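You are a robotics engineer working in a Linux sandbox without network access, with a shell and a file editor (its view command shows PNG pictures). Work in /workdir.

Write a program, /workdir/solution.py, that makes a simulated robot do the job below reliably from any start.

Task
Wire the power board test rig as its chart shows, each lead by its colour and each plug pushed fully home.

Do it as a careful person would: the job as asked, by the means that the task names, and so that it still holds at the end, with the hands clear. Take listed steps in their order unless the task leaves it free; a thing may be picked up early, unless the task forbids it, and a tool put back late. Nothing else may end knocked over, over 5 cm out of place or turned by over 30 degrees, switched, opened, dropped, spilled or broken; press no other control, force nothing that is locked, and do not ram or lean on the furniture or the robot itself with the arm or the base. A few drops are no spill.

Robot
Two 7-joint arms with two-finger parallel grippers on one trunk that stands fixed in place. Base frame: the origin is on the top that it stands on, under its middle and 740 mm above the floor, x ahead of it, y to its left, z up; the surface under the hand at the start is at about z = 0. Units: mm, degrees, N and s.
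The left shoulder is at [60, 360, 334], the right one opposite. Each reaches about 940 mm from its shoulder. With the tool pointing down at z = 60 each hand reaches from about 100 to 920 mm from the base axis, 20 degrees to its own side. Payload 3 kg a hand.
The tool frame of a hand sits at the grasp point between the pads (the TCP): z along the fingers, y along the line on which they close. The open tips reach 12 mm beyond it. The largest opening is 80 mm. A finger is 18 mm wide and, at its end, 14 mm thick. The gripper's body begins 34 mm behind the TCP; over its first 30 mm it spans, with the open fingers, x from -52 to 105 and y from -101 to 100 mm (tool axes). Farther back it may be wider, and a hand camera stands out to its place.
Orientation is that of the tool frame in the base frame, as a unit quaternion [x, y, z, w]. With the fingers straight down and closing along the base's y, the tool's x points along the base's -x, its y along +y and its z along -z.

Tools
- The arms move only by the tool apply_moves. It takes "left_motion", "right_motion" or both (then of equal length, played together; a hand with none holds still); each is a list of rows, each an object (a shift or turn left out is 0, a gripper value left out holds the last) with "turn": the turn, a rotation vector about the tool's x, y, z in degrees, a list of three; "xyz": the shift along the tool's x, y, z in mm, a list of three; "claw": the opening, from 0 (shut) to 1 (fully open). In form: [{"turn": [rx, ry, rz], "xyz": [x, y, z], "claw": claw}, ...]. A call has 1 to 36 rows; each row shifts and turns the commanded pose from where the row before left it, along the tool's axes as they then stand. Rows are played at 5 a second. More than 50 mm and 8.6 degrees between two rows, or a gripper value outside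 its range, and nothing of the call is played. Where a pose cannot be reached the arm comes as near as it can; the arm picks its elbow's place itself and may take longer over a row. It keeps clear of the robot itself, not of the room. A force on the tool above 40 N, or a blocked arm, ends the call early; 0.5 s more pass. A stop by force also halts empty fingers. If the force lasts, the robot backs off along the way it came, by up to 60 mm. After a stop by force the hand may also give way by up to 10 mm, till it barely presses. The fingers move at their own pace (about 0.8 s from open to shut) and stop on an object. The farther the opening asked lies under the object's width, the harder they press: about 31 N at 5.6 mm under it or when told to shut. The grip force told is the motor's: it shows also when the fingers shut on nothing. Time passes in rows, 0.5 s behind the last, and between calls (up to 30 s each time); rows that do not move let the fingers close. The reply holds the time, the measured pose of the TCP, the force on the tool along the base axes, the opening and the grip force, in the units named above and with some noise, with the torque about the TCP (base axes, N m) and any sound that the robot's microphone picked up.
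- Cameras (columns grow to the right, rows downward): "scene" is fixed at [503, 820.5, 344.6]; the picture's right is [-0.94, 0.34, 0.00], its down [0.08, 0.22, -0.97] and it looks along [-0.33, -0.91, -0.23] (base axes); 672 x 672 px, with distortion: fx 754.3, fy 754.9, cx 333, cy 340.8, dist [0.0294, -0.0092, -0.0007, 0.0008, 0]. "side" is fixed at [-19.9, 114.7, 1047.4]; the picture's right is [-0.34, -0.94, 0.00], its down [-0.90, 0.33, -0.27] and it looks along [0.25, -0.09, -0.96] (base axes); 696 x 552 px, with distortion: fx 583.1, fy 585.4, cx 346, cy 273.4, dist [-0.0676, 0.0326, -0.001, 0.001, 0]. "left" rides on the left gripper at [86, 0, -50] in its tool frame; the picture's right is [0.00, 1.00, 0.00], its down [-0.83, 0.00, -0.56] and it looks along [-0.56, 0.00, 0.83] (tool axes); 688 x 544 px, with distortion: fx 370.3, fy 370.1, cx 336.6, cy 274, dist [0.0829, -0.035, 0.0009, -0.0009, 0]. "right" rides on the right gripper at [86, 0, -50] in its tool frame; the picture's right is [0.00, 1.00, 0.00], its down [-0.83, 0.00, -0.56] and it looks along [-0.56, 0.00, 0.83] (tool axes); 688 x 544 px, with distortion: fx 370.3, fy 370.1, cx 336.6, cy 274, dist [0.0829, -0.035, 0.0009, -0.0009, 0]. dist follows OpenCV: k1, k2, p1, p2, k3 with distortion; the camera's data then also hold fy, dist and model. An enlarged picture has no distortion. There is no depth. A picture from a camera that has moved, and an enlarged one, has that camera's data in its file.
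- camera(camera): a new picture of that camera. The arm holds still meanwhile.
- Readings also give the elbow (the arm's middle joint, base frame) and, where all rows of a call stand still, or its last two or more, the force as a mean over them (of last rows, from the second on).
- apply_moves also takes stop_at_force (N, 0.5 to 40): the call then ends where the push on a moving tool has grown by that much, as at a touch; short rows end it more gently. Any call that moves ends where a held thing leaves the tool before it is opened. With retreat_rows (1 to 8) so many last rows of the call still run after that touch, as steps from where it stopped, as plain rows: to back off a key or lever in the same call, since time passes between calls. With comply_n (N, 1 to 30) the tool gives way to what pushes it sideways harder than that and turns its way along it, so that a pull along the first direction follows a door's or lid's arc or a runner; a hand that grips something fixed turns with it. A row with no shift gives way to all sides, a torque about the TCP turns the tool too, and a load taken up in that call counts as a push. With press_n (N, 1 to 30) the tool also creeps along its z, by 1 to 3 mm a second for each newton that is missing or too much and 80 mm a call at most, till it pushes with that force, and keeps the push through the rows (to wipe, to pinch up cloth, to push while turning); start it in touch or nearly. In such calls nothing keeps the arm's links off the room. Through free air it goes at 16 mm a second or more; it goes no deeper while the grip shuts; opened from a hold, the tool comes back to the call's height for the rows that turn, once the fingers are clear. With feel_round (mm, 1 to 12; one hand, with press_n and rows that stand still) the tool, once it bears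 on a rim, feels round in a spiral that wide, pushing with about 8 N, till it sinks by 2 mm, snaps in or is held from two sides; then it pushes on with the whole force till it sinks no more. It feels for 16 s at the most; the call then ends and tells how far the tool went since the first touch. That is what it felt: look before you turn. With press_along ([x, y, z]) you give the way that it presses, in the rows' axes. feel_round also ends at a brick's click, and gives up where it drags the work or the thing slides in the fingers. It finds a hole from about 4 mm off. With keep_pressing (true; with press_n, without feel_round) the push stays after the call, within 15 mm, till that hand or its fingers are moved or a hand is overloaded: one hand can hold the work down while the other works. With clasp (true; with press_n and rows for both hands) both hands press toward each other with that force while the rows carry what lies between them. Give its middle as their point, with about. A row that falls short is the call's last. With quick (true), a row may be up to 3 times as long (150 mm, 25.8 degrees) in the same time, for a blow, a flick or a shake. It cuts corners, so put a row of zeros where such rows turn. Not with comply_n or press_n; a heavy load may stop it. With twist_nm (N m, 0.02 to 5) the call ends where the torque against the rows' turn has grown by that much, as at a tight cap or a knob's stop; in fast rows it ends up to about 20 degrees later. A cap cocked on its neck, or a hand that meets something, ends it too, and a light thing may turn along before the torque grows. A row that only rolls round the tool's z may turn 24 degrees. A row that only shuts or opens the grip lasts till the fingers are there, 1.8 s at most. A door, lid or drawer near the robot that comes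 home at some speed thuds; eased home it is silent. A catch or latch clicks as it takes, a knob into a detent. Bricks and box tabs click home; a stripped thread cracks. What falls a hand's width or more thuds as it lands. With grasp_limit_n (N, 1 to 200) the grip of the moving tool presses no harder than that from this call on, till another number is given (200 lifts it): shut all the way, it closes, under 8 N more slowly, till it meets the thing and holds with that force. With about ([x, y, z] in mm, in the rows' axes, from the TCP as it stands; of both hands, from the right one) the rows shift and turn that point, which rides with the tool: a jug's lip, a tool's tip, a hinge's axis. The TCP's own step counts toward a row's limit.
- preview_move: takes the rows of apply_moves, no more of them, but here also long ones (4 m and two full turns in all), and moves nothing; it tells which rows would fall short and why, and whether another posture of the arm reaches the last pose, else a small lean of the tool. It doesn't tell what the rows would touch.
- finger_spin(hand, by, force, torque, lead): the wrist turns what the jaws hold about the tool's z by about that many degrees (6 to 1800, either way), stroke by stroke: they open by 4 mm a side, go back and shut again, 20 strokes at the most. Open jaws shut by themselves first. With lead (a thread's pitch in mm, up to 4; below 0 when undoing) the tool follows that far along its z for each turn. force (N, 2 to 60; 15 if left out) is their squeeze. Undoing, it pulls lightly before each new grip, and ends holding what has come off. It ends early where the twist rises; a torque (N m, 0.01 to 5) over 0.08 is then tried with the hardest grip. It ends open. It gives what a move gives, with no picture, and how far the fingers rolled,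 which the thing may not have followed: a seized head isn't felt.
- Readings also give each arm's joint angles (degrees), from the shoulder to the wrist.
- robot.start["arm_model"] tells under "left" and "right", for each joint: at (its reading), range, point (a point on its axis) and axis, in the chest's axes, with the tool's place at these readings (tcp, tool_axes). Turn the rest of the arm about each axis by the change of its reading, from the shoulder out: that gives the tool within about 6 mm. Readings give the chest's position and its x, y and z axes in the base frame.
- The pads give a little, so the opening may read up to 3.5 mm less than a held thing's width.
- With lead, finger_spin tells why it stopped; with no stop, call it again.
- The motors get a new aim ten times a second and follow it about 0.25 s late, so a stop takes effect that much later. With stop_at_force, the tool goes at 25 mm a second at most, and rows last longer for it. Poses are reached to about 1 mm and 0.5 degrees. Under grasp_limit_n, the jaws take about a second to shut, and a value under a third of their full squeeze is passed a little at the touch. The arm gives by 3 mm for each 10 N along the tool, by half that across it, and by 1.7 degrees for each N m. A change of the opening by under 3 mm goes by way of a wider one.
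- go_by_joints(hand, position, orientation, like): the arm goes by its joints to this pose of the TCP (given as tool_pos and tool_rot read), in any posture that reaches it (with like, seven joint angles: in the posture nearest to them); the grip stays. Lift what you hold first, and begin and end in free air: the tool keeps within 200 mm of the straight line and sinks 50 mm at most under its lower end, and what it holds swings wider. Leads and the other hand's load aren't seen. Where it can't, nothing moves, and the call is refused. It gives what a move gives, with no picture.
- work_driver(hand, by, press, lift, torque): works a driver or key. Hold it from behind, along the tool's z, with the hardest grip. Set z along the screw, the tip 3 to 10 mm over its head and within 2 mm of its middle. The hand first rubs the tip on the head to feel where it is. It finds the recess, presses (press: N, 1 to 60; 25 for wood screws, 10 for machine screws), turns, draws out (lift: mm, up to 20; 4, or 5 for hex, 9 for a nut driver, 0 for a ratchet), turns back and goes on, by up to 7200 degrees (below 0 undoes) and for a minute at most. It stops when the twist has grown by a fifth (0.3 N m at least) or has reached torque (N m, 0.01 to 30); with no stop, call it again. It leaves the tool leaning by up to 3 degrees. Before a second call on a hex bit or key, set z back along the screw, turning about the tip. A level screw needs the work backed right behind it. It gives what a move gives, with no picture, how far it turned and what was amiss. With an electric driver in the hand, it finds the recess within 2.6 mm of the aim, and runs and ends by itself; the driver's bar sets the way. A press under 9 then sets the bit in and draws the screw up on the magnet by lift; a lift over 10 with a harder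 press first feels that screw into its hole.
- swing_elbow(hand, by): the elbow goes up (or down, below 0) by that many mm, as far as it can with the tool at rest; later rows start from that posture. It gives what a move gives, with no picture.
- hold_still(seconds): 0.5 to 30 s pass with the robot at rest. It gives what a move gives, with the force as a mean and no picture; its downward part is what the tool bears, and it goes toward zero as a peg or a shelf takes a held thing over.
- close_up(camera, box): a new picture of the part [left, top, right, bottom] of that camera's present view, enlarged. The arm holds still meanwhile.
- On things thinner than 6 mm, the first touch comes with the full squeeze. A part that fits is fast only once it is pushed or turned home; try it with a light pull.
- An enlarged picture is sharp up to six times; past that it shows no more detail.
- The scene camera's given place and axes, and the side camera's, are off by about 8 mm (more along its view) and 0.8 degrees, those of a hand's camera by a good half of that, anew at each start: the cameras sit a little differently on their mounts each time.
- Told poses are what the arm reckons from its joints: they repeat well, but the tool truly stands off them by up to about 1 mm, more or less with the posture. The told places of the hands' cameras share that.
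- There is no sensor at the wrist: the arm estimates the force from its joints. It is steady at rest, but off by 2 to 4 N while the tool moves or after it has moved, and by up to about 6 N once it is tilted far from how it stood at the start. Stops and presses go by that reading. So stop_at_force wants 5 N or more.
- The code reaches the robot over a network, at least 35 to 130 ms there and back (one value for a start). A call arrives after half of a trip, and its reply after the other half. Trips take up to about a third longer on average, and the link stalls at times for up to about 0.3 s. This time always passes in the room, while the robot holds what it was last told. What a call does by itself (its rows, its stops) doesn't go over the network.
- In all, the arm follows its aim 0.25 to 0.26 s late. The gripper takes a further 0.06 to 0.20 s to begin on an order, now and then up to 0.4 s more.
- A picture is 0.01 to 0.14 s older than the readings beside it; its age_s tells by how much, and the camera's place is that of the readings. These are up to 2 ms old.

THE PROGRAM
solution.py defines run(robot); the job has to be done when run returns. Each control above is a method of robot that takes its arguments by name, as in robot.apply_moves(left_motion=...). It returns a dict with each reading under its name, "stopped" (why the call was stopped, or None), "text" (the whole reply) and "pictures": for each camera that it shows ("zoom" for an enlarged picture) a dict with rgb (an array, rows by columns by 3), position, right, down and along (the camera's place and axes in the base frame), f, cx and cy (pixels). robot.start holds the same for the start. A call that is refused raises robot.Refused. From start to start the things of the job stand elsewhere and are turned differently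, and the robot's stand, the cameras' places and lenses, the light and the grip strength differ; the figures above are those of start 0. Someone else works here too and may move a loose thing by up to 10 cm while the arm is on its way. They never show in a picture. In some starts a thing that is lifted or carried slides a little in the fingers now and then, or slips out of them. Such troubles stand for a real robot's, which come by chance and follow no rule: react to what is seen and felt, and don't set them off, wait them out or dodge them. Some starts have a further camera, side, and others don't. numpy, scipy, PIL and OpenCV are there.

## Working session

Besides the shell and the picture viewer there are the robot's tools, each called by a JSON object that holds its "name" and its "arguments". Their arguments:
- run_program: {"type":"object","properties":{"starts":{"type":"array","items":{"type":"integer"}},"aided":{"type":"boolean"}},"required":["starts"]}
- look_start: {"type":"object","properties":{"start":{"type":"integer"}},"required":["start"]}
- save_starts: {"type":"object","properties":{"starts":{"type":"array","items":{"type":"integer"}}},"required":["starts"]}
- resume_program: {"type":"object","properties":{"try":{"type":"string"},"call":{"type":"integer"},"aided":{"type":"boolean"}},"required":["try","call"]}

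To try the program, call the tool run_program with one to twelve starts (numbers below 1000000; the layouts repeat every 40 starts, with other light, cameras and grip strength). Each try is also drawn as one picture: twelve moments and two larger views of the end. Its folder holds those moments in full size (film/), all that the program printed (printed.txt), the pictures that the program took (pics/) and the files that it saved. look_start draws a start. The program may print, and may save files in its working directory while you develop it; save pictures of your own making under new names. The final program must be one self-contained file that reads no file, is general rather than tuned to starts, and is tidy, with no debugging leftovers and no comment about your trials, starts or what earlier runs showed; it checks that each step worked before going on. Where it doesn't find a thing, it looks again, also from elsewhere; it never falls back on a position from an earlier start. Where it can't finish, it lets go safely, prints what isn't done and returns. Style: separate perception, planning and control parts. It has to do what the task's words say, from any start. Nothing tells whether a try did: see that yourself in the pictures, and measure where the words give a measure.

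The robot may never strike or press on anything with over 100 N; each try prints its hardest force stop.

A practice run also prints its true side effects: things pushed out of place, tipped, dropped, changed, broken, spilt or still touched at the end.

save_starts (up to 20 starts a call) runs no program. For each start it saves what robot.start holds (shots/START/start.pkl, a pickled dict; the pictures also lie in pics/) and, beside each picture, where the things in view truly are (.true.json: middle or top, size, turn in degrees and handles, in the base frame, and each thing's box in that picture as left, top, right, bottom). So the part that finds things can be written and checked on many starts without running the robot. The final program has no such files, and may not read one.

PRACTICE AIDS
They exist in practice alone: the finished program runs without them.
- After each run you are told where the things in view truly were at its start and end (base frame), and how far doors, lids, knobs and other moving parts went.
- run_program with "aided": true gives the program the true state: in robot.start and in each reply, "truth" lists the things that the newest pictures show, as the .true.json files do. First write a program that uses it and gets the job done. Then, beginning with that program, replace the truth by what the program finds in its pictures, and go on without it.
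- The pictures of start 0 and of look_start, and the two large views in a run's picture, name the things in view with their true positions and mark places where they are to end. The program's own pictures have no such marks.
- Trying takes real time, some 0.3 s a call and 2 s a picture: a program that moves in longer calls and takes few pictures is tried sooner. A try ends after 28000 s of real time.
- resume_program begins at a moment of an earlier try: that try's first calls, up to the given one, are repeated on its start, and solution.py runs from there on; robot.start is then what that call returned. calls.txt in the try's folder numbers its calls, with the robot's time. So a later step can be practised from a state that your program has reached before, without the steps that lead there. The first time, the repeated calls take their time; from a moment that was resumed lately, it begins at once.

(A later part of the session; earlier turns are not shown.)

```bash
cd /workdir && ls && cat src/a_base.py src/b_view.py src/c_sockets.py
```

```text
e1.py
geo.py
kin.py
load.py
mont.py
pics
runs
shots
solution.py
src
start0
t.py
truth.py
v
vw.py
xlib.py
"""Wires the power board test rig as its chart shows.

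Lengths are in mm and angles in degrees; places are in the robot's base frame.
Parts: geometry, perception, planning, control, and the job itself.
"""
from dataclasses import dataclass

import cv2
import numpy as np
from scipy import ndimage
from scipy.optimize import least_squares
from scipy.spatial.transform import Rotation

# ======================================================================================
# Geometry
# ======================================================================================

X_AXIS, Y_AXIS, UP = np.eye(3)
HANDS = {"left": 1.0, "right": -1.0}            # the side (sign of y) of each arm

# The hand camera in the tool frame; its axes are the columns right, down, along.
CAMERA_AT = np.array([86.0, 0.0, -50.0])
CAMERA_AXES = np.array([[0.0, -0.8265, -0.563], [1.0, 0.0, 0.0], [0.0, -0.563, 0.8265]])

# Sizes of the work.
PANEL_Z = 42.3                                  # height of the instruments' socket panels
RING_RADIUS = 8.5                               # the coloured ring round a socket
PLUG_RADIUS, BARREL_LENGTH = 5.5, 30.0          # a plug's coloured barrel
PIN_RADIUS, PIN_LENGTH = 2.0, 16.0
CABLE_RADIUS = 2.2


def unit(v):
    v = np.asarray(v, float)
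    return v / np.maximum(np.linalg.norm(v, axis=-1, keepdims=True), 1e-12)


def turn(axis, degrees):
    return Rotation.from_rotvec(unit(axis) * np.radians(degrees)).as_matrix()


def axes_from(z, x):
    """A frame with the given z axis and with its x axis as near to x as can be."""
    z = unit(z)
    x = unit(x - z * np.dot(x, z))
    return np.column_stack([x, np.cross(z, x), z])


TOOL_DOWN = axes_from(-UP, -X_AXIS)


# ======================================================================================
# Perception
# ======================================================================================

class View:
    """A picture with its camera's pose, corrected by the calibration of that camera's mount."""

    def __init__(self, picture, mount=np.zeros(6)):
        self.image = np.asarray(picture["rgb"], np.float32)
        self.focal = np.array([picture["f"], picture.get("fy", picture["f"])], float)
        self.centre = np.array([picture["cx"], picture["cy"]], float)
        self.dist = np.asarray(picture.get("dist", np.zeros(5)), float)
        self.told_position = np.asarray(picture["position"], float)
        self.told_axes = Rotation.from_matrix(
            np.column_stack([picture["right"], picture["down"], picture["along"]])).as_matrix()
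        self.set_mount(mount)

    def set_mount(self, mount):
        """mount: the camera's shift (mm) and turn (degrees) from its told pose, in its own axes."""
        self.position = self.told_position + self.told_axes @ mount[:3]
        self.axes = self.told_axes @ Rotation.from_rotvec(np.radians(mount[3:])).as_matrix()

    def project(self, points):
        """Pixels of points; those behind the camera fall far outside the picture."""
        local = (np.asarray(points, float) - self.position) @ self.axes
        depth = np.maximum(local[..., 2], 1e-3)
        x, y = local[..., 0] / depth, local[..., 1] / depth
        k1, k2, p1, p2, k3 = self.dist
        r2 = np.minimum(x * x + y * y, 2.0)
        gain = 1 + r2 * (k1 + r2 * (k2 + r2 * k3))
        u = x * gain + 2 * p1 * x * y + p2 * (r2 + 2 * x * x)
        v = y * gain + p1 * (r2 + 2 * y * y) + 2 * p2 * x * y
        return np.clip(np.stack([u, v], -1) * self.focal + self.centre, -2e4, 2e4)

    def rays(self, pixels):
        pixels = np.asarray(pixels, float)
        matrix = np.array([[self.focal[0], 0, self.centre[0]], [0, self.focal[1], self.centre[1]], [0, 0, 1]])
        flat = cv2.undistortPoints(pixels.reshape(-1, 1, 2), matrix, self.dist).reshape(pixels.shape)
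        return unit(np.concatenate([flat, np.ones_like(flat[..., :1])], -1) @ self.axes.T)

    def on_level(self, pixels, z):
        rays = self.rays(pixels)
        return self.position + rays * (z - self.position[2]) / rays[..., 2:]

    def shows(self, points, border=2):
        pixels = self.project(points)
        size = np.array(self.image.shape[1::-1]) - 1
        return np.all((pixels >= border) & (pixels <= size - border), -1)

    def sample(self, points):
        """Colours at a two-dimensional array of points."""
        pixels = self.project(points).astype(np.float32)
        return cv2.remap(self.image, pixels[..., 0], pixels[..., 1], cv2.INTER_LINEAR,
                         borderMode=cv2.BORDER_REPLICATE)


def level_grid(x_range, y_range, z, step):
    x, y = np.meshgrid(np.arange(*x_range, step), np.arange(*y_range, step), indexing="ij")
    return np.stack([x, y, np.full_like(x, z)], -1)


def circle_directions(count):
    angles = np.arange(count) * 2 * np.pi / count
    return np.stack([np.cos(angles), np.sin(angles), np.zeros(count)], -1)


def peaks(score, spacing, least):
    """Indices of the local maxima over least, the best first."""
    found = np.argwhere((score == ndimage.maximum_filter(score, spacing)) & (score > least))
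    return found[np.argsort(-score[tuple(found.T)])]


def peak_positions(profiles):
    """Where each row is greatest, between its samples."""
    best = np.clip(profiles.argmax(1), 1, profiles.shape[1] - 2)
    before, at, after = (profiles[np.arange(len(best)), best + k] for k in (-1, 0, 1))
    return best + np.clip(0.5 * (before - after) / np.minimum(before - 2 * at + after, -1e-9), -1, 1)


# ---- Sockets -------------------------------------------------------------------------

def disc_contrast(flat, radius, gap):
    """How clearly a disc of that radius (pixels) stands out all round, at each pixel."""
    steps = []
    for direction in circle_directions(12)[:, :2]:
        inner, outer = (np.roll(flat, -np.round(direction * r).astype(int), (0, 1))
                        for r in (radius - gap, radius + gap))
        steps.append(outer - inner)
    steps = np.array(steps)
    return np.sort(np.sum(steps * unit(steps.mean(0)), -1), 0)[1]


def fit_ring(view, guess):
    """The middle of the socket ring near guess and the share of its rim seen, or None."""
    directions = circle_directions(48)
    middle = np.array(guess, float)
    radius = RING_RADIUS
    for reach in (3.5, 2.0):
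        radii = np.arange(radius - reach, radius + reach + 0.01, 0.125)
        points = middle + directions[:, None] * radii[:, None]
        colours = view.sample(points)
        across = unit(np.median(colours[:, -1] - colours[:, 0], 0))
        slope = ndimage.gaussian_filter1d(colours @ across, 3, axis=1, order=1, mode="nearest")
        rim = np.interp(peak_positions(slope), np.arange(len(radii)), radii)
        usable = view.shows(points[:, -1]) & (slope.max(1) > 0.3 * np.median(slope.max(1)))
        design = np.column_stack([directions[:, :2], np.ones(len(rim))])
        good = usable
        for tolerance in (1.5, 0.8, 0.5, 0.35):
            if good.sum() < 16:
                return None
            fit = np.linalg.lstsq(design[good], rim[good], rcond=None)[0]
            good = usable & (np.abs(design @ fit - rim) < tolerance)
        middle[:2] += fit[:2]
        radius = fit[2]
    return (middle, good.mean()) if abs(radius - RING_RADIUS) < 1.0 else None


def find_rings(view):
    """The middles of the free sockets that a view shows."""
    grid = level_grid((220.0, 480.0), (-480.0, 480.0), PANEL_Z, 0.8)
    flat = np.sqrt(cv2.GaussianBlur(view.sample(grid), (0, 0), 1.0))
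    score = disc_contrast(flat, RING_RADIUS / 0.8, 2.4) * view.shows(grid, 12)
    rings = []
    for index in peaks(score, 15, 0.5)[:30]:
        ring = fit_ring(view, grid[tuple(index)])
        if ring and ring[1] > 0.75:
            rings.append(ring[0])
    rings = np.reshape(rings, (-1, 3))
    return rings[largest_row(rings)]


def largest_row(points):
    """Which points lie on the fullest straight row that runs across in front of the robot."""
    best = np.zeros(len(points), bool)
    for point in points:
        for slope in np.linspace(-0.2, 0.2, 21):
            near = np.abs(points[:, 0] - point[0] - slope * (points[:, 1] - point[1])) < 6
            if near.sum() > best.sum():
                best = near
    return best & (best.sum() > 2)


def group_sightings(views):
    """For each socket, from left to right, its (view, pixel) in the views that show it."""
    groups = []
    for view in views:
        rings = find_rings(view)
        for ring in rings:
            near = [g for g in groups if np.linalg.norm(np.mean(g["places"], 0) - ring) < 17]
            if not near:
                groups.append({"places": [], "seen": []})
                near = groups[-1:]
            near[0]["places"].append(ring)
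            near[0]["seen"].append((view, view.project(ring)))
    groups = [g for g in groups if len(g["seen"]) >= 2]
    groups.sort(key=lambda g: -g["places"][0][1])
    return [g["seen"] for g in groups]
```

```bash
cd /workdir && cat src/g_arm.py && cat load.py xlib.py geo.py mont.py vw.py truth.py
```

```text
# ======================================================================================
# Planning
# ======================================================================================

# ---- The arms and the room -----------------------------------------------------------

# Spheres (x, y, z, radius) in the tool frame that cover the wrist, the hand and its camera.
WRIST_SPHERES = [(0, 0, -242, 52), (0, 0, -197, 50), (0, 0, -160, 46), (0, 0, -125, 46), (0, 62, -122, 30)]
HAND_SPHERES = ([(0, y, -78, 30) for y in (-75, -38, 0, 38, 75)]
                + [(x, y, -43, 9) for x in (-12, 12) for y in np.linspace(-93, 93, 11)]
                + [(-47, y, z, 6) for y in (-11, 11) for z in (-50, -76)]
                + [(89, 0, -66, 19), (58, 0, -80, 10)]
                + [(0, y, z, 9) for y, z in ((-16, 0), (16, 0), (-24, -22), (24, -22))])
TOOL_SPHERES = np.array(WRIST_SPHERES + HAND_SPHERES, float)
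UPPER_ARM, FOREARM, WRIST = slice(0, 5), slice(7, 11), slice(13, 20)    # indices into Arm.spheres
HAND, FINGERS = slice(20, None), slice(-4, None)


class Arm:
    """Kinematics of one arm. Postures q come in arrays with one row of joint angles each."""

    def __init__(self, name, model, chest, chest_axes):
        self.name = name
        self.limits = np.array(model["range"], float)
        self.reference = np.array(model["at"], float)
        self.points = np.array(model["point"]) @ chest_axes + chest
        self.axes = unit(np.array(model["axis"]) @ chest_axes)
        self.tcp = np.array(model["tcp"]) @ chest_axes + chest
        self.tool = Rotation.from_matrix((np.array(model["tool_axes"]) @ chest_axes).T).as_matrix()
        self.skew = np.array([np.cross(np.eye(3), axis) for axis in self.axes])

    def frames(self, q):
        """The tool's place and axes, and each joint's point and axis."""
        angle = np.radians(np.atleast_2d(q) - self.reference)[..., None, None]
        joints = np.eye(3) + np.sin(angle) * self.skew + (1 - np.cos(angle)) * (self.skew @ self.skew)
        turned = np.broadcast_to(np.eye(3), (len(angle), 3, 3))
        shift = np.zeros((len(angle), 3))
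        points, axes = [], []
        for j in range(7):
            points.append(turned @ self.points[j] + shift)
            axes.append(turned @ self.axes[j])
            turned = turned @ joints[:, j]
            shift = points[-1] - turned @ self.points[j]
        return turned @ self.tcp + shift, turned @ self.tool, np.stack(points, 1), np.stack(axes, 1)

    def solve(self, q, position, axes=None, steps=4):
        """Moves the joints as little as possible to a tool pose, as the robot's own control does.

        Without axes only the place is held. Also returns what is left of the error, in mm.
        """
        lever = 300.0
        q = np.array(np.atleast_2d(q), float)
        for _ in range(steps):
            at, tool, points, joint_axes = self.frames(q)
            error = (position - at) / lever
            jacobian = np.cross(joint_axes, at[:, None] - points) / lever
            if axes is not None:
                twist = Rotation.from_matrix(axes @ tool.transpose(0, 2, 1)).as_rotvec()
                error = np.concatenate([error, twist], 1)
                jacobian = np.concatenate([jacobian, joint_axes], 2)
            normal = jacobian.transpose(0, 2, 1) @ jacobian + 1e-4 * np.eye(error.shape[1])
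            change = (jacobian @ np.linalg.solve(normal, error[..., None]))[..., 0]
            change *= np.minimum(1, 0.5 / np.maximum(np.abs(change).max(1, keepdims=True), 1e-9))
            q = np.clip(q + np.degrees(change), *self.limits.T)
        return q, np.linalg.norm(error, axis=1) * lever

    def postures(self, position, axes, tries=160):
        """A spread of the postures that reach a tool pose."""
        seeds = np.random.default_rng(0).uniform(*self.limits.T, (tries, 7))
        q, error = self.solve(seeds, position, axes, steps=28)
        q = q[error < 0.5]
        return q[np.unique(np.round(q / 14), axis=0, return_index=True)[1]]

    def joint_margin(self, q):
        return np.minimum(q - self.limits[:, 0], self.limits[:, 1] - q).min(-1)

    def spheres(self, q):
        at, tool, points, axes = self.frames(q)
        shoulder, elbow, wrist = points[:, 1], points[:, 3], points[:, 5]
        forearm = axes[:, 4] * np.sign(np.sum(axes[:, 4] * (wrist - elbow), 1))[:, None]
        links = [(shoulder + k * axes[:, 1], 62) for k in (-60, 60)]
        links += [(shoulder + k * (points[:, 2] - shoulder), 62) for k in (0.35, 0.6, 0.85)]
        links += [(elbow + k * axes[:, 3], 58) for k in (-50, 50)]
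        links += [(wrist - k * forearm, 60) for k in (370, 300, 230)]
        links += [(wrist - k * forearm + side * axes[:, 5], 38) for k, side in ((170, 60), (115, 78), (65, 85))]
        links += [(wrist + 65 * axes[:, 5], 55), (wrist, 55)]
        centres = np.concatenate([np.stack([centre for centre, _ in links], 1),
                                  at[:, None] + TOOL_SPHERES[:, :3] @ tool.transpose(0, 2, 1)], 1)
        return centres, np.concatenate([[radius for _, radius in links], TOOL_SPHERES[:, 3]])


def box_distance(points, low, high):
    beyond = np.maximum(np.asarray(low) - points, points - np.asarray(high))
    return np.sqrt(np.sum(np.maximum(beyond, 0) ** 2, -1)) + np.minimum(beyond.max(-1), 0)


def segment_distance(points, start, end):
    offset, span = points - np.asarray(start, float), np.subtract(end, start, dtype=float)
    along = np.clip(offset @ span / (span @ span), 0, 1)
    return np.sqrt(np.sum((offset - along[..., None] * span) ** 2, -1))


def sphere_gaps(centres, radii, other_centres, other_radii):
    """For each sphere, the gap to the nearest of the others."""
    square = (np.sum(centres ** 2, -1)[..., None] + np.sum(other_centres ** 2, -1)[..., None, :]
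              - 2 * centres @ np.swapaxes(other_centres, -1, -2))
    return (np.sqrt(np.maximum(square, 0)) - other_radii).min(-1) - radii


class Room:
    """What the arms must keep clear of. The rig's parts are placed from its sockets."""

    def __init__(self, arms):
        self.arms = arms
        self.resting = {}                       # each arm's posture while the other one works
        self.plugged = []                       # the sockets that hold a plug
        self.row_x = self.left_y = self.right_y = None

    def place_rig(self, sockets):
        self.row_x, self.left_y, self.right_y = sockets[:, 0].mean(), sockets[0, 1] + 33, sockets[-1, 1] - 31

    @property
    def front_x(self):
        return self.row_x - 19

    def furniture_distance(self, points, in_transit):
        x, z = points[..., 0] - self.row_x, points[..., 2]
        cases = box_distance(points, (self.front_x, self.right_y, -99), (self.row_x + 108, self.left_y, PANEL_Z))
        displays = np.maximum(
            box_distance(points, (self.row_x + 55, self.right_y, 0), (self.row_x + 108, self.left_y, 100)),
            (55 - x) * 0.84 + (z - PANEL_Z) * 0.54)
        chart = np.maximum((122 - x) * 0.955 + z * 0.296, z - 275)
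        gaps = [z, cases, displays, chart, 320 - x, points[..., 1] - (self.right_y - 290)]
        for socket in self.plugged:
            gaps.append(segment_distance(points, socket, socket + 34 * UP) - PLUG_RADIUS)
        if in_transit:
            gaps.append(z - 30)
            for socket in self.plugged:
                gaps.append(box_distance(points, socket - (50, 70, 50), socket + (30, 70, 45)))
        return np.min(gaps, 0)

    def robot_gaps(self, arm, centres, radii):
        """Each sphere's gap to the trunk with its camera post, to both arms' bases and to the other arm."""
        gaps = np.min([segment_distance(centres, (0, 0, -50), (0, 0, 20)) - 62,
                       box_distance(centres, (-106, -28, 60), (88, 28, 117)),
                       segment_distance(centres, (-9, 0, 107), (-200, 0, 1020)) - 25], 0) - radii
        for other in self.arms.values():
            foot = other.points[0] * (1, 1, 0)
            base = np.minimum(segment_distance(centres, foot, other.points[0]) - 66,
                              box_distance(centres, foot - (160, 95, 50), foot + (70, 95, 45))) - radii
            first = FOREARM.start if other is arm else 0
            gaps[:, first:] = np.minimum(gaps, base)[:, first:]
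            if other is not arm:
                other_centres, other_radii = other.spheres(self.resting[other.name])
                gaps = np.minimum(gaps, sphere_gaps(centres, radii, other_centres[0], other_radii) - 10)
        for part, own in ((slice(WRIST.start, None), UPPER_ARM), (HAND, slice(FOREARM.start, WRIST.start))):
            gaps[:, part] = np.minimum(gaps[:, part], sphere_gaps(centres[:, part], radii[part],
                                                                  centres[:, own], radii[own]))
        return gaps

    def safety(self, arm, q, in_transit=False):
        """1 where a posture has ample room in every respect, down to 0 at a touch or a joint's limit."""
        q = np.atleast_2d(q)
        centres, radii = arm.spheres(q)
        wanted = np.full(len(radii), 30.0)
        wanted[HAND] = 20.0 if in_transit else 7.0
        furniture = (self.furniture_distance(centres, in_transit) - radii) / wanted
        if not in_transit:
            furniture[:, FINGERS] += 0.8
        body = self.robot_gaps(arm, centres, radii).min(1)
        return np.min([furniture.min(1), (body - 6) / 24, arm.joint_margin(q) / 10, np.ones(len(q))], 0)
import glob,pickle,time,sys
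for f in sorted(glob.glob('/workdir/src/[a-z]_*.py')): exec(compile(open(f).read(),f,'exec'))
np.set_printoptions(precision=2, suppress=True, linewidth=190)
def load_arms(s=0):
    st=pickle.load(open(f'/workdir/shots/{s}/start.pkl','rb'))
    return {h:Arm(h,st['arm_model'][h],np.array(st['chest position']),np.array(st['chest axes'])) for h in HANDS}
SY=np.array([232.3,188.2,110,65.8,-5.3,-43.4,-81.4,-119.5,-190.5,-234.6])
def mksock(x,dy): return np.c_[np.full(10,x),SY+dy,np.full(10,42.3)]
import numpy as np, cv2, pickle, time, os
from scipy.spatial.transform import Rotation as Rot
np.set_printoptions(precision=2, suppress=True, linewidth=160)
def unit(v):
    v=np.asarray(v,float); return v/np.linalg.norm(v)
def frame(z,x):
    z=unit(z); x=np.asarray(x,float); x=unit(x-z*(x@z)); return np.c_[x,np.cross(z,x),z]
def rot(axis,deg): return Rot.from_rotvec(unit(axis)*np.radians(deg)).as_matrix()
DOWN=frame([0,0,-1],[-1,0,0])
class X:
    def __init__(s,robot):
        s.r=robot; s.last=robot.start; s.n=0
    def pose(s,h):
        return np.array(s.last[h+'_tool_pos']),Rot.from_quat(s.last[h+'_tool_rot']).as_matrix()
    def rows(s,h,p,R,step=40,ang=7,claw=None):
        p0,R0=s.pose(h); p=np.asarray(p,float)
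        rv=Rot.from_matrix(R0.T@R).as_rotvec()
        n=max(1,int(np.ceil(max(np.linalg.norm(p-p0)/step,np.degrees(np.linalg.norm(rv))/ang))))
        out=[]
        for i in range(n):
            Ri=R0@Rot.from_rotvec(rv*i/n).as_matrix()
            r={'xyz':(Ri.T@(p-p0)/n).tolist(),'turn':np.degrees(rv/n).tolist()}
            if claw is not None: r['claw']=claw
            out.append(r)
        return out
    def call(s,name,**k):
        t=time.time(); o=getattr(s.r,name)(**k); s.dt=time.time()-t
        if 'left_tool_pos' in o: s.last=o
        return o
    def move(s,h,p,R,step=40,ang=7,claw=None,**k):
        rows=s.rows(h,p,R,step,ang,claw)
        for i in range(0,len(rows),36):
            o=s.call('apply_moves',**{h+'_motion':rows[i:i+36]},**k)
            if o['stopped']: break
        q,Q=s.pose(h)
        print('move',h,np.array(p),'err',q-p,'%.2f'%np.degrees(Rot.from_matrix(Q.T@R).magnitude()),'stop',o['stopped'],'F',o[h+'_ft_force'],'open',o[h+'_opening'],'q',o[h+'_joint angles'],'t',o['clock'],'dt %.1f'%s.dt,list(o.get('pictures',{})))
        return o
    def save(s,o,name):
        pickle.dump(o,open(name+'.pkl','wb'))
    def cam(s,c,name):
        o=s.call('camera',camera=c); s.save(o,name); return o
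    def zoom(s,c,box,name):
        o=s.call('close_up',camera=c,box=box); s.save(o,name); return o
def look(cpos,target,up=(0,0,1)):
    al=unit(np.array(target,float)-cpos); dn=-np.array(up,float); dn=unit(dn-al*(dn@al)); ri=np.cross(dn,al)
    C=np.c_[ri,dn,al]; Ct=np.c_[[0,1,0],unit([-0.8265,0,-0.563]),unit([-0.563,0,0.8265])]
    R=C@Ct.T; return np.array(cpos)-R@np.array([86,0,-50]),R
def goj(x,h,p,R,like=None):
    k={} if like is None else {'like':[float(v) for v in like]}
    o=x.call('go_by_joints',hand=h,position=[float(v) for v in p],orientation=Rot.from_matrix(R).as_quat().tolist(),**k)
    print('goj',h,np.array(o[h+'_tool_pos'])-p,o[h+'_joint angles'],o['stopped'],o['clock'],'dt %.1f'%x.dt); return o
def plugs(o,c): return [t for t in o['truth'] if c in t['name']] if isinstance(o['truth'],list) else [t for t in o['truth']['things'] if c in t['name']]
_log=open('log.txt','a')
def print(*a): _log.write(' '.join(str(v) for v in a)+'\n'); _log.flush()
import numpy as np, cv2, pickle
np.set_printoptions(precision=2, suppress=True, linewidth=160)
def pic(path):
    return list(pickle.load(open(path,'rb'))['pictures'].values())[0]
def KD(p):
    return np.array([[p['f'],0,p['cx']],[0,p.get('fy',p['f']),p['cy']],[0,0,1.]]), np.array(p.get('dist',np.zeros(5)),float)
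def ray(p,uv):
    K,D=KD(p); n=cv2.undistortPoints(np.array(uv,float).reshape(-1,1,2),K,D).reshape(-1,2)
    d=np.c_[n,np.ones(len(n))]@np.array([p['right'],p['down'],p['along']])
    return d/np.linalg.norm(d,axis=1,keepdims=True)
def onz(p,uv,z):
    d=ray(p,uv); o=np.array(p['position']); return o+d*((z-o[2])/d[:,2:3])
def proj(p,P):
    K,D=KD(p); c=(np.array(P,float).reshape(-1,3)-p['position'])@np.array([p['right'],p['down'],p['along']]).T
    return cv2.projectPoints(c,np.zeros(3),np.zeros(3),K,D)[0].reshape(-1,2)
def tri(obs):
    A=np.zeros((3,3));b=np.zeros(3)
    for p,uv in obs:
        d=ray(p,uv)[0]; M=np.eye(3)-np.outer(d,d); A+=M; b+=M@p['position']
    P=np.linalg.solve(A,b); return P,[float(np.linalg.norm(proj(p,P)[0]-uv).round(1)) for p,uv in obs]
import pickle,sys,numpy as np,cv2
def mont(ims,cols,name,scale=1.0,labels=None):
    h=max(i.shape[0] for i in ims);w=max(i.shape[1] for i in ims)
    rows=(len(ims)+cols-1)//cols
    M=np.zeros((rows*h,cols*w,3),np.uint8)
    for k,i in enumerate(ims):
        i=i.copy()
        if labels: cv2.putText(i,str(labels[k]),(5,25),0,0.9,(255,0,255),2)
        M[k//cols*h:k//cols*h+i.shape[0],k%cols*w:k%cols*w+i.shape[1]]=i
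    if scale!=1: M=cv2.resize(M,None,fx=scale,fy=scale,interpolation=cv2.INTER_AREA)
    cv2.imwrite(name,M[...,::-1])
if __name__=='__main__':
    D=[pickle.load(open(f'shots/{s}/start.pkl','rb')) for s in range(30)]
    for s,d in enumerate(D):
        print(s,list(d['pictures']),d['left_tool_pos'],d['right_tool_pos'],d['left_tool_rot'],d['chest position'],d['pictures']['scene']['position'],d['pictures']['scene']['rgb'].shape,d['pictures']['left']['rgb'].shape,d['pictures']['left']['f'], d['pictures'].get('side',{}).get('position'))
    for j in range(0,30,6):
        mont([d['pictures']['side']['rgb'] for d in D[j:j+6]],3,f'v/side{j}.png',labels=range(j,j+6))
        mont([d['pictures']['scene']['rgb'] for d in D[j:j+6]],3,f'v/scene{j}.png',labels=range(j,j+6))
import sys,pickle,cv2,numpy as np
from mont import mont
d=sys.argv[1]; cols=int(sys.argv[2]); ims=[]
for n in sys.argv[3:]:
    if n.endswith('.png'): ims.append(cv2.imread(f'{d}/{n}')[...,::-1])
    else: ims.append(list(pickle.load(open(f'{d}/{n}.pkl','rb'))['pictures'].values())[0]['rgb'])
mont(ims,cols,'v/a.png',labels=sys.argv[3:])
import json,glob
def truth(s):
    T={}
    for f in glob.glob(f'shots/{s}/pics/*.true.json'):
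        for t in json.load(open(f))['things']:
            T[(t['name'],tuple(t['centre']))]=t
    return list(T.values())
if __name__=='__main__':
    names=set()
    for s in range(30):
        T=truth(s)
        out=f'{s:2d} '
        for c in 'red yellow black blue green'.split():
            out+=c[:3]+':'+' '.join('%d,%d,%d/%d'%(*t['centre'],t['tilt']) for t in T if t['name']==c+' banana plug').replace('/90','')+'  '
        out+=str([(t['centre'],t['yaw']) for t in T if t['name']=='wiring chart'])
        print(out)
        names|={t['name'] for t in T}
    print(names)
```

```bash
cd /workdir && python3 truth.py && cat kin.py && cat e1.py | head -60 && ls runs runs/005_start0 | head -80
```

```text
 0 red:209,224,6 173,-74,6  yel:152,195,6 232,-97,6  bla:304,239,6 243,-170,9  blu:213,-30,6 226,-333,6  gre:269,52,6 240,-250,6  [([596.0, 57.0, 133.0], -90.0)]
 1 red:118,106,6 48,-190,6  yel:262,209,6 247,-94,10/92  bla:212,83,6 313,-318,6  blu:212,-47,6 164,-347,6  gre:270,69,6 270,-235,6  [([595.0, -28.0, 133.0], -88.0)]
 2 red:-6,195,6 93,-91,9/93  yel:150,136,6 85,-160,6  bla:233,222,6 257,-192,6  blu:89,71,6 165,-223,6  gre:214,-7,6 200,-310,6  [([545.0, 37.0, 133.0], -91.0)]
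 3 red:118,189,6/89 269,28,16/103  yel:224,247,6 218,-57,6  bla:273,198,6 239,-214,6  blu:155,71,6/85 200,-228,6  gre:277,25,6 243,-277,6  [([598.0, -9.0, 133.0], -89.0)]
 4 red:49,100,6 90,-201,6  yel:157,163,6 109,-137,6  bla:220,194,6 238,-211,6  blu:172,-15,6 195,-318,6  gre:241,57,6 203,-244,6  [([551.0, -36.0, 133.0], -90.0)]
 5 red:147,200,6 133,-103,6  yel:192,338,6 189,34,6  bla:229,239,6 264,-173,6  blu:160,28,6 191,-275,6  gre:224,162,6 191,-140,6  [([548.0, 84.0, 133.0], -91.0)]
 6 red:189,149,6 160,-151,6  yel:262,241,6 227,-61,6  bla:300,186,6 241,-219,6  blu:156,101,6 204,-197,6  gre:271,93,6/87 277,-210,6  [([594.0, -19.0, 133.0], -91.0)]
 7 red:162,157,6 129,-145,6  yel:199,285,6 241,-16,6  bla:301,225,6 303,-189,6  blu:200,85,6 139,-213,6  gre:274,116,6 234,-185,6  [([593.0, 11.0, 133.0], -91.0)]
 8 red:166,181,6 153,-122,6  yel:212,245,6 225,-58,6  bla:298,220,6 315,-194,6  blu:191,64,6 192,-240,6  gre:280,37,6 261,-267,6  [([589.0, -7.0, 133.0], -93.0)]
 9 red:115,129,6 98,-175,6  yel:239,294,6 258,-10,6  bla:304,184,6 314,-230,6  blu:102,7,10/92 231,-268,6  gre:199,151,6 274,-144,6  [([591.0, 0.0, 133.0], -90.0)]
10 red:181,89,6 157,-210,6  yel:229,102,6 242,-202,6  bla:296,120,6 301,-293,6  blu:147,-12,6 205,-310,6  gre:265,-31,6 254,-335,6  [([587.0, -121.0, 133.0], -92.0)]
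11 red:222,314,6 128,25,6  yel:244,187,6 191,-103,9/89  bla:279,190,6 307,-223,6  blu:221,46,6 163,-253,6  gre:265,87,6/88 252,-214,6  [([593.0, -6.0, 133.0], -92.0)]
12 red:58,160,6 136,-134,6  yel:221,229,6 239,-74,6  bla:308,180,6 315,-233,6  blu:192,74,6 202,-229,6  gre:282,-16,6 247,-318,6  [([592.0, -10.0, 133.0], -92.0)]
13 red:198,324,6 114,33,6/87  yel:126,194,6 158,-108,6  bla:313,325,6 296,-89,6  blu:220,114,6 176,-187,6  gre:278,41,6 227,-259,6  [([586.0, 65.0, 133.0], -87.0)]
14 red:113,183,6 196,-108,6/88  yel:242,258,6 232,-46,6  bla:309,163,6 304,-251,6  blu:155,93,6 176,-210,6  gre:283,11,6 219,-286,6  [([593.0, 30.0, 133.0], -90.0)]
15 red:208,205,6 177,-97,6/88  yel:213,42,6 120,-247,6  bla:273,160,6 309,-252,6  blu:116,-94,6/88 234,-374,6  gre:268,-32,6 305,-333,6  [([596.0, -160.0, 133.0], -91.0)]
16 red:151,258,6 159,-45,6  yel:246,157,6 145,-130,6  bla:303,239,6 303,-175,6  blu:208,8,6 177,-294,6  gre:273,54,6 295,-249,6  [([596.0, -14.0, 133.0], -92.0)]
17 red:113,187,6 93,-116,6  yel:252,267,6 228,-36,6  bla:300,178,6 303,-236,6  blu:202,45,6 121,-248,6  gre:264,37,6 200,-260,6  [([593.0, 65.0, 133.0], -88.0)]
18 red:218,148,6 236,-155,6  yel:323,289,6 242,-4,6  bla:273,207,6/88 305,-205,6  blu:217,75,6 188,-228,6  gre:266,35,6 234,-267,6  [([602.0, 25.0, 133.0], -90.0)]
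19 red:88,147,6 59,-156,6  yel:218,219,6 195,-84,6  bla:256,196,6 253,-217,6  blu:140,-29,6 199,-328,6  gre:170,127,6 185,-177,6  [([541.0, 0.0, 133.0], -90.0)]
20 red:101,205,6 138,-97,6  yel:270,134,6 182,-157,6  bla:309,225,6 309,-188,6  blu:225,-63,6 322,-350,6  gre:280,39,6 274,-265,6/88  [([603.0, 41.0, 133.0], -90.0)]
21 red:137,225,6 96,-76,6  yel:243,223,6 182,-75,6  bla:300,268,6 294,-146,6  blu:208,139,6/87 236,-164,6/89  gre:267,57,6 209,-242,6  [([602.0, -17.0, 133.0], -90.0)]
22 red:77,140,6 180,-145,9/88  yel:213,159,6 118,-127,6  bla:294,261,6 296,-153,6  blu:209,85,6 163,-216,6  gre:279,26,6 280,-278,6  [([600.0, -11.0, 133.0], -91.0)]
23 red:194,107,6 93,-179,6  yel:204,226,6 251,-74,6  bla:271,95,6 312,-316,6  blu:198,44,6 167,-258,6  gre:259,21,6 246,-281,6  [([585.0, -159.0, 133.0], -93.0)]
24 red:146,253,6 138,-51,6  yel:263,233,6 250,-71,6  bla:290,313,6 295,-101,6  blu:190,188,6 214,-115,6  gre:266,111,6 243,-192,6  [([591.0, 50.0, 133.0], -90.0)]
25 red:153,225,6 86,-72,6  yel:211,253,6 242,-50,6  bla:249,244,6 310,-166,6  blu:146,112,6 259,-169,6  gre:255,52,6 222,-249,6  [([595.0, 14.0, 133.0], -90.0)]
26 red:124,209,6 143,-94,6  yel:235,171,6 188,-129,6  bla:289,261,6 297,-153,6  blu:152,91,6 187,-211,6  gre:277,2,6 213,-296,6  [([586.0, -14.0, 133.0], -92.0)]
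27 red:145,155,6 130,-148,6  yel:208,108,6 236,-194,6  bla:279,110,6 241,-302,6  blu:191,-28,6 198,-332,6  gre:285,-59,6 340,-358,6  [([593.0, 13.0, 133.0], -88.0)]
28 red:47,178,6 107,-120,6  yel:189,264,6 173,-39,6  bla:231,227,6 194,-185,6  blu:162,50,6 165,-254,6  gre:227,87,6 256,-216,6  [([539.0, 6.0, 133.0], -87.0)]
29 red:176,34,6 145,-269,6  yel:241,177,6 226,-127,6  bla:308,156,6 226,-247,6  blu:281,49,6 244,-252,6  gre:284,-28,6 308,-330,6  [([592.0, -86.0, 133.0], -88.0)]
{'black banana plug', 'green banana plug', 'black test lead', 'red test lead', 'blue banana plug', 'wiring chart', 'red banana plug', 'green test lead', 'blue test lead', 'yellow banana plug', 'yellow test lead'}
class Arm:
    def __init__(s,model,chest):
        s.q0=np.array(model['at']); s.lim=np.array(model['range'])
        s.pt=np.array(model['point'])+chest; ax=np.array(model['axis']); s.ax=ax/np.linalg.norm(ax,axis=1,keepdims=True)
        s.tcp=np.array(model['tcp'])+chest; s.R=Rot.from_matrix(np.array(model['tool_axes']).T).as_matrix()
        s.K=np.array([np.cross(np.eye(3),a) for a in s.ax]); s.K2=s.K@s.K
    def fk(s,q):
        q=np.atleast_2d(q); n=len(q); d=np.radians(q-s.q0)
        R=np.tile(np.eye(3),(n,1,1)); t=np.zeros((n,3)); P=[];A=[]
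        for j in range(7):
            P.append(R@s.pt[j]+t); A.append(R@s.ax[j])
            R=R@(np.eye(3)+np.sin(d[:,j])[:,None,None]*s.K[j]+(1-np.cos(d[:,j]))[:,None,None]*s.K2[j])
            t=P[-1]-R@s.pt[j]
        return R@s.tcp+t,R@s.R,np.stack(P,1),np.stack(A,1)
    def ik(s,q,p,R,it=30,W=None,L=300.):
        q=np.array(np.atleast_2d(q),float)
        for _ in range(it):
            t,Q,P,A=s.fk(q)
            e=np.c_[(p-t)/L,Rot.from_matrix(R@Q.transpose(0,2,1)).as_rotvec()]
            J=np.concatenate([np.cross(A,t[:,None]-P)/L,A],2)
            dq=(J@np.linalg.solve(J.transpose(0,2,1)@J+1e-4*np.eye(6),e[...,None]))[...,0]
            dq*=np.minimum(1,0.4/np.maximum(np.abs(dq).max(1,keepdims=True),1e-9))
            q=np.clip(q+np.degrees(dq),s.lim[:,0],s.lim[:,1])
        return q,np.linalg.norm(e,axis=1)*L
    def margin(s,q): return np.minimum(q-s.lim[:,0],s.lim[:,1]-q).min(-1)
    def spheres(s,q):
        t,R,P,A=s.fk(q); S=P[:,1]; W=P[:,5]; u=A[:,4]*np.sign(np.sum(A[:,4]*(W-P[:,3]),1))[:,None]
        a=[(S+60*A[:,1],60),(S-60*A[:,1],60)]+[(S+k*(P[:,2]-S),60) for k in (.4,.6,.8)]+[(P[:,3]+50*A[:,3],56),(P[:,3]-50*A[:,3],56)]
        a+=[(W-k*u,60) for k in (370,300,230)]+[(W-k*u+d*A[:,5],38) for k,d in ((170,60),(115,78),(65,85))]+[(W+65*A[:,5],54),(W,54)]
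        C=np.stack([c for c,_ in a],1); r=np.array([k for _,k in a],float)
        H=t[:,None]+np.einsum('nij,kj->nki',R,HAND[:,:3])
        return np.concatenate([C,H],1),np.r_[r,HAND[:,3]]
HAND=np.array([(0,0,-242,52),(0,0,-197,50),(0,0,-160,46),(0,0,-125,47),(0,62,-122,30)]
  +[(0,y,-78,31) for y in (-75,-38,0,38,75)]+[(x,y,-44,10) for x in (-11,11) for y in (-92,-69,-46,-23,0,23,46,69,92)]
  +[(-46,y,z,8) for y in (-10,10) for z in (-51,-75)]+[(89,0,-66,19),(60,0,-80,10)],float)
def box(C,lo,hi):
    d=np.maximum(np.array(lo)-C,C-np.array(hi)); return np.linalg.norm(np.maximum(d,0),axis=-1)+np.minimum(d.max(-1),0)
def seg(C,a,b):
    a=np.array(a,float);b=np.array(b,float); k=np.clip((C-a)@(b-a)/((b-a)@(b-a)),0,1); return np.linalg.norm(C-a-k[...,None]*(b-a),axis=-1)
def clear(arm,q,fx=340):
    C,r=arm.spheres(q)
    d=np.stack([C[...,2],box(C,[fx,-300,-50],[fx+125,265,40]),box(C,[fx+75,-300,0],[fx+125,265,98]),(fx+160+0.31*C[...,2]-C[...,0])*.955+np.maximum(C[...,2]-265,0),
      seg(C,[0,0,-50],[0,0,30])-60,box(C,[-105,-27,60],[88,27,116]),seg(C,[-9,0,107],[-200,0,1020])-24])
    d=d.min(0)-r
    own=np.stack([seg(C[:,7:],[60,y,0],[60,y,334])-75 for y in (360,-360)]).min(0)-r[7:]
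    return np.minimum(d.min(1),own.min(1)),np.minimum(d[:,:20].min(1),own[:,:13].min(1))
def bestq(a,p,R,near=None):
    rng=np.random.default_rng(0)
    q,e=a.ik(rng.uniform(a.lim[:,0],a.lim[:,1],(300,7))*0.8,np.array(p,float),R,40); q=q[(e<1)&(np.abs(q[:,0])<130)]
    m=a.margin(q); c,cl=clear(a,q); sc=np.minimum(np.minimum(m,cl/2),15)
    if near is not None: sc-=np.abs(q-near).mean(1)*0.1
    i=sc.argmax(); print('bestq',q[i],m[i],c[i],cl[i]); return q[i]
def arms(robot):
    st=robot.start
    if 'arm_model' not in st: st=pickle.load(open('/workdir/shots/0/start.pkl','rb'))
    return {h:Arm(st['arm_model'][h],np.array(st['chest position'])) for h in ('left','right')}
def att(tx,ty,tw):
    t=np.hypot(tx,ty); S=rot([ty,-tx,0],t) if t>1e-9 else np.eye(3)
    return S@rot([0,0,1],tw)@frame([0,0,-1],[1,0,0])
def curve(W,step=1.):
    out=[]
    for a,b in zip(W[:-1],W[1:]):
        a=np.array(a,float);b=np.array(b,float)
        n=int(np.ceil(max(np.linalg.norm(b[:3]-a[:3])/30,np.linalg.norm(b[3:]-a[3:])/7,1)/step))
        out+=[a+(b-a)*k/n for k in range(1,n+1)]
    return [(w[:3],att(*w[3:])) for w in out]
def sim(a,q,poses):
    m=np.full((3,len(q)),99.)
    for p,R in poses:
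        q0=q; q,e=a.ik(q,p,R,3); m=np.minimum(m,[a.margin(q)-e-np.maximum(np.abs(q-q0).max(1)-25,0),*clear(a,q)])
    return q,m
def follow(x,h,poses,**k):
    p0,R0=x.pose(h); rows=[]
    for p,R in poses:
        rows.append({'xyz':(R0.T@(p-p0)).tolist(),'turn':np.degrees(Rot.from_matrix(R0.T@R).as_rotvec()).tolist()}); p0,R0=p,R
    for i in range(0,len(rows),36):
        o=x.call('apply_moves',**{h+'_motion':rows[i:i+36]},**k)
        if o['stopped']: break
    q,Q=x.pose(h); print('follow',q-p,'%.2f'%np.degrees(Rot.from_matrix(Q.T@R).magnitude()),o['stopped'],o[h+'_joint angles'],o[h+'_ft_force'],o['clock']); return o
def run(robot):
    x=X(robot); h='left'
    x.call('hold_still',seconds=0.5)
    p,R=x.pose(h); x.move(h,[349.0,111.4,80],R)
    o=x.zoom(h,[200,200,470,500],'c'); print(plugs(o,'red banana'))
    for i in range(22):
        o=x.call('apply_moves',left_motion=[{'xyz':(R.T@[0,0,-1.5]).tolist()},{},{}])
        print(o['left_tool_pos'],o['left_mean force'],o['left_opening'],o['stopped'],[k+str(v) for k,v in o.items() if 'sound' in k or 'heard' in k], [t['centre'] for t in plugs(o,'red banana')])
        if o['stopped'] or o['left_mean force'][2]>28: break
    o=x.zoom(h,[200,200,470,500],'d'); print(plugs(o,'red banana'))
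    x.call('apply_moves',left_motion=[{'xyz':(R.T@[0,0,7]).tolist()},{'claw':0.25},{}])
    p,R=x.pose(h); x.move(h,p-R[:,2]*60,R,15)
    o=x.cam(h,'f'); print(plugs(o,'red'))
    p,R=x.pose(h); x.move(h,p+[0,0,100],R)
    x.zoom('scene',[130,300,430,600],'g')
    x.zoom('side',[150,150,450,400],'h')
runs:
003_start0
004_start0
005_start0
005_start15
005_start2
006_start0
007_start0
008_start0

runs/005_start0:
calls.txt
film
film.png
left0.pkl
left1.pkl
left2.pkl
left3.pkl
left4.pkl
left5.pkl
left6.pkl
left7.pkl
left8.pkl
leftf.pkl
pics
printed.txt
right0.pkl
right1.pkl
right2.pkl
right3.pkl
right4.pkl
right5.pkl
right6.pkl
right7.pkl
right8.pkl
rightf.pkl
solution.py
```

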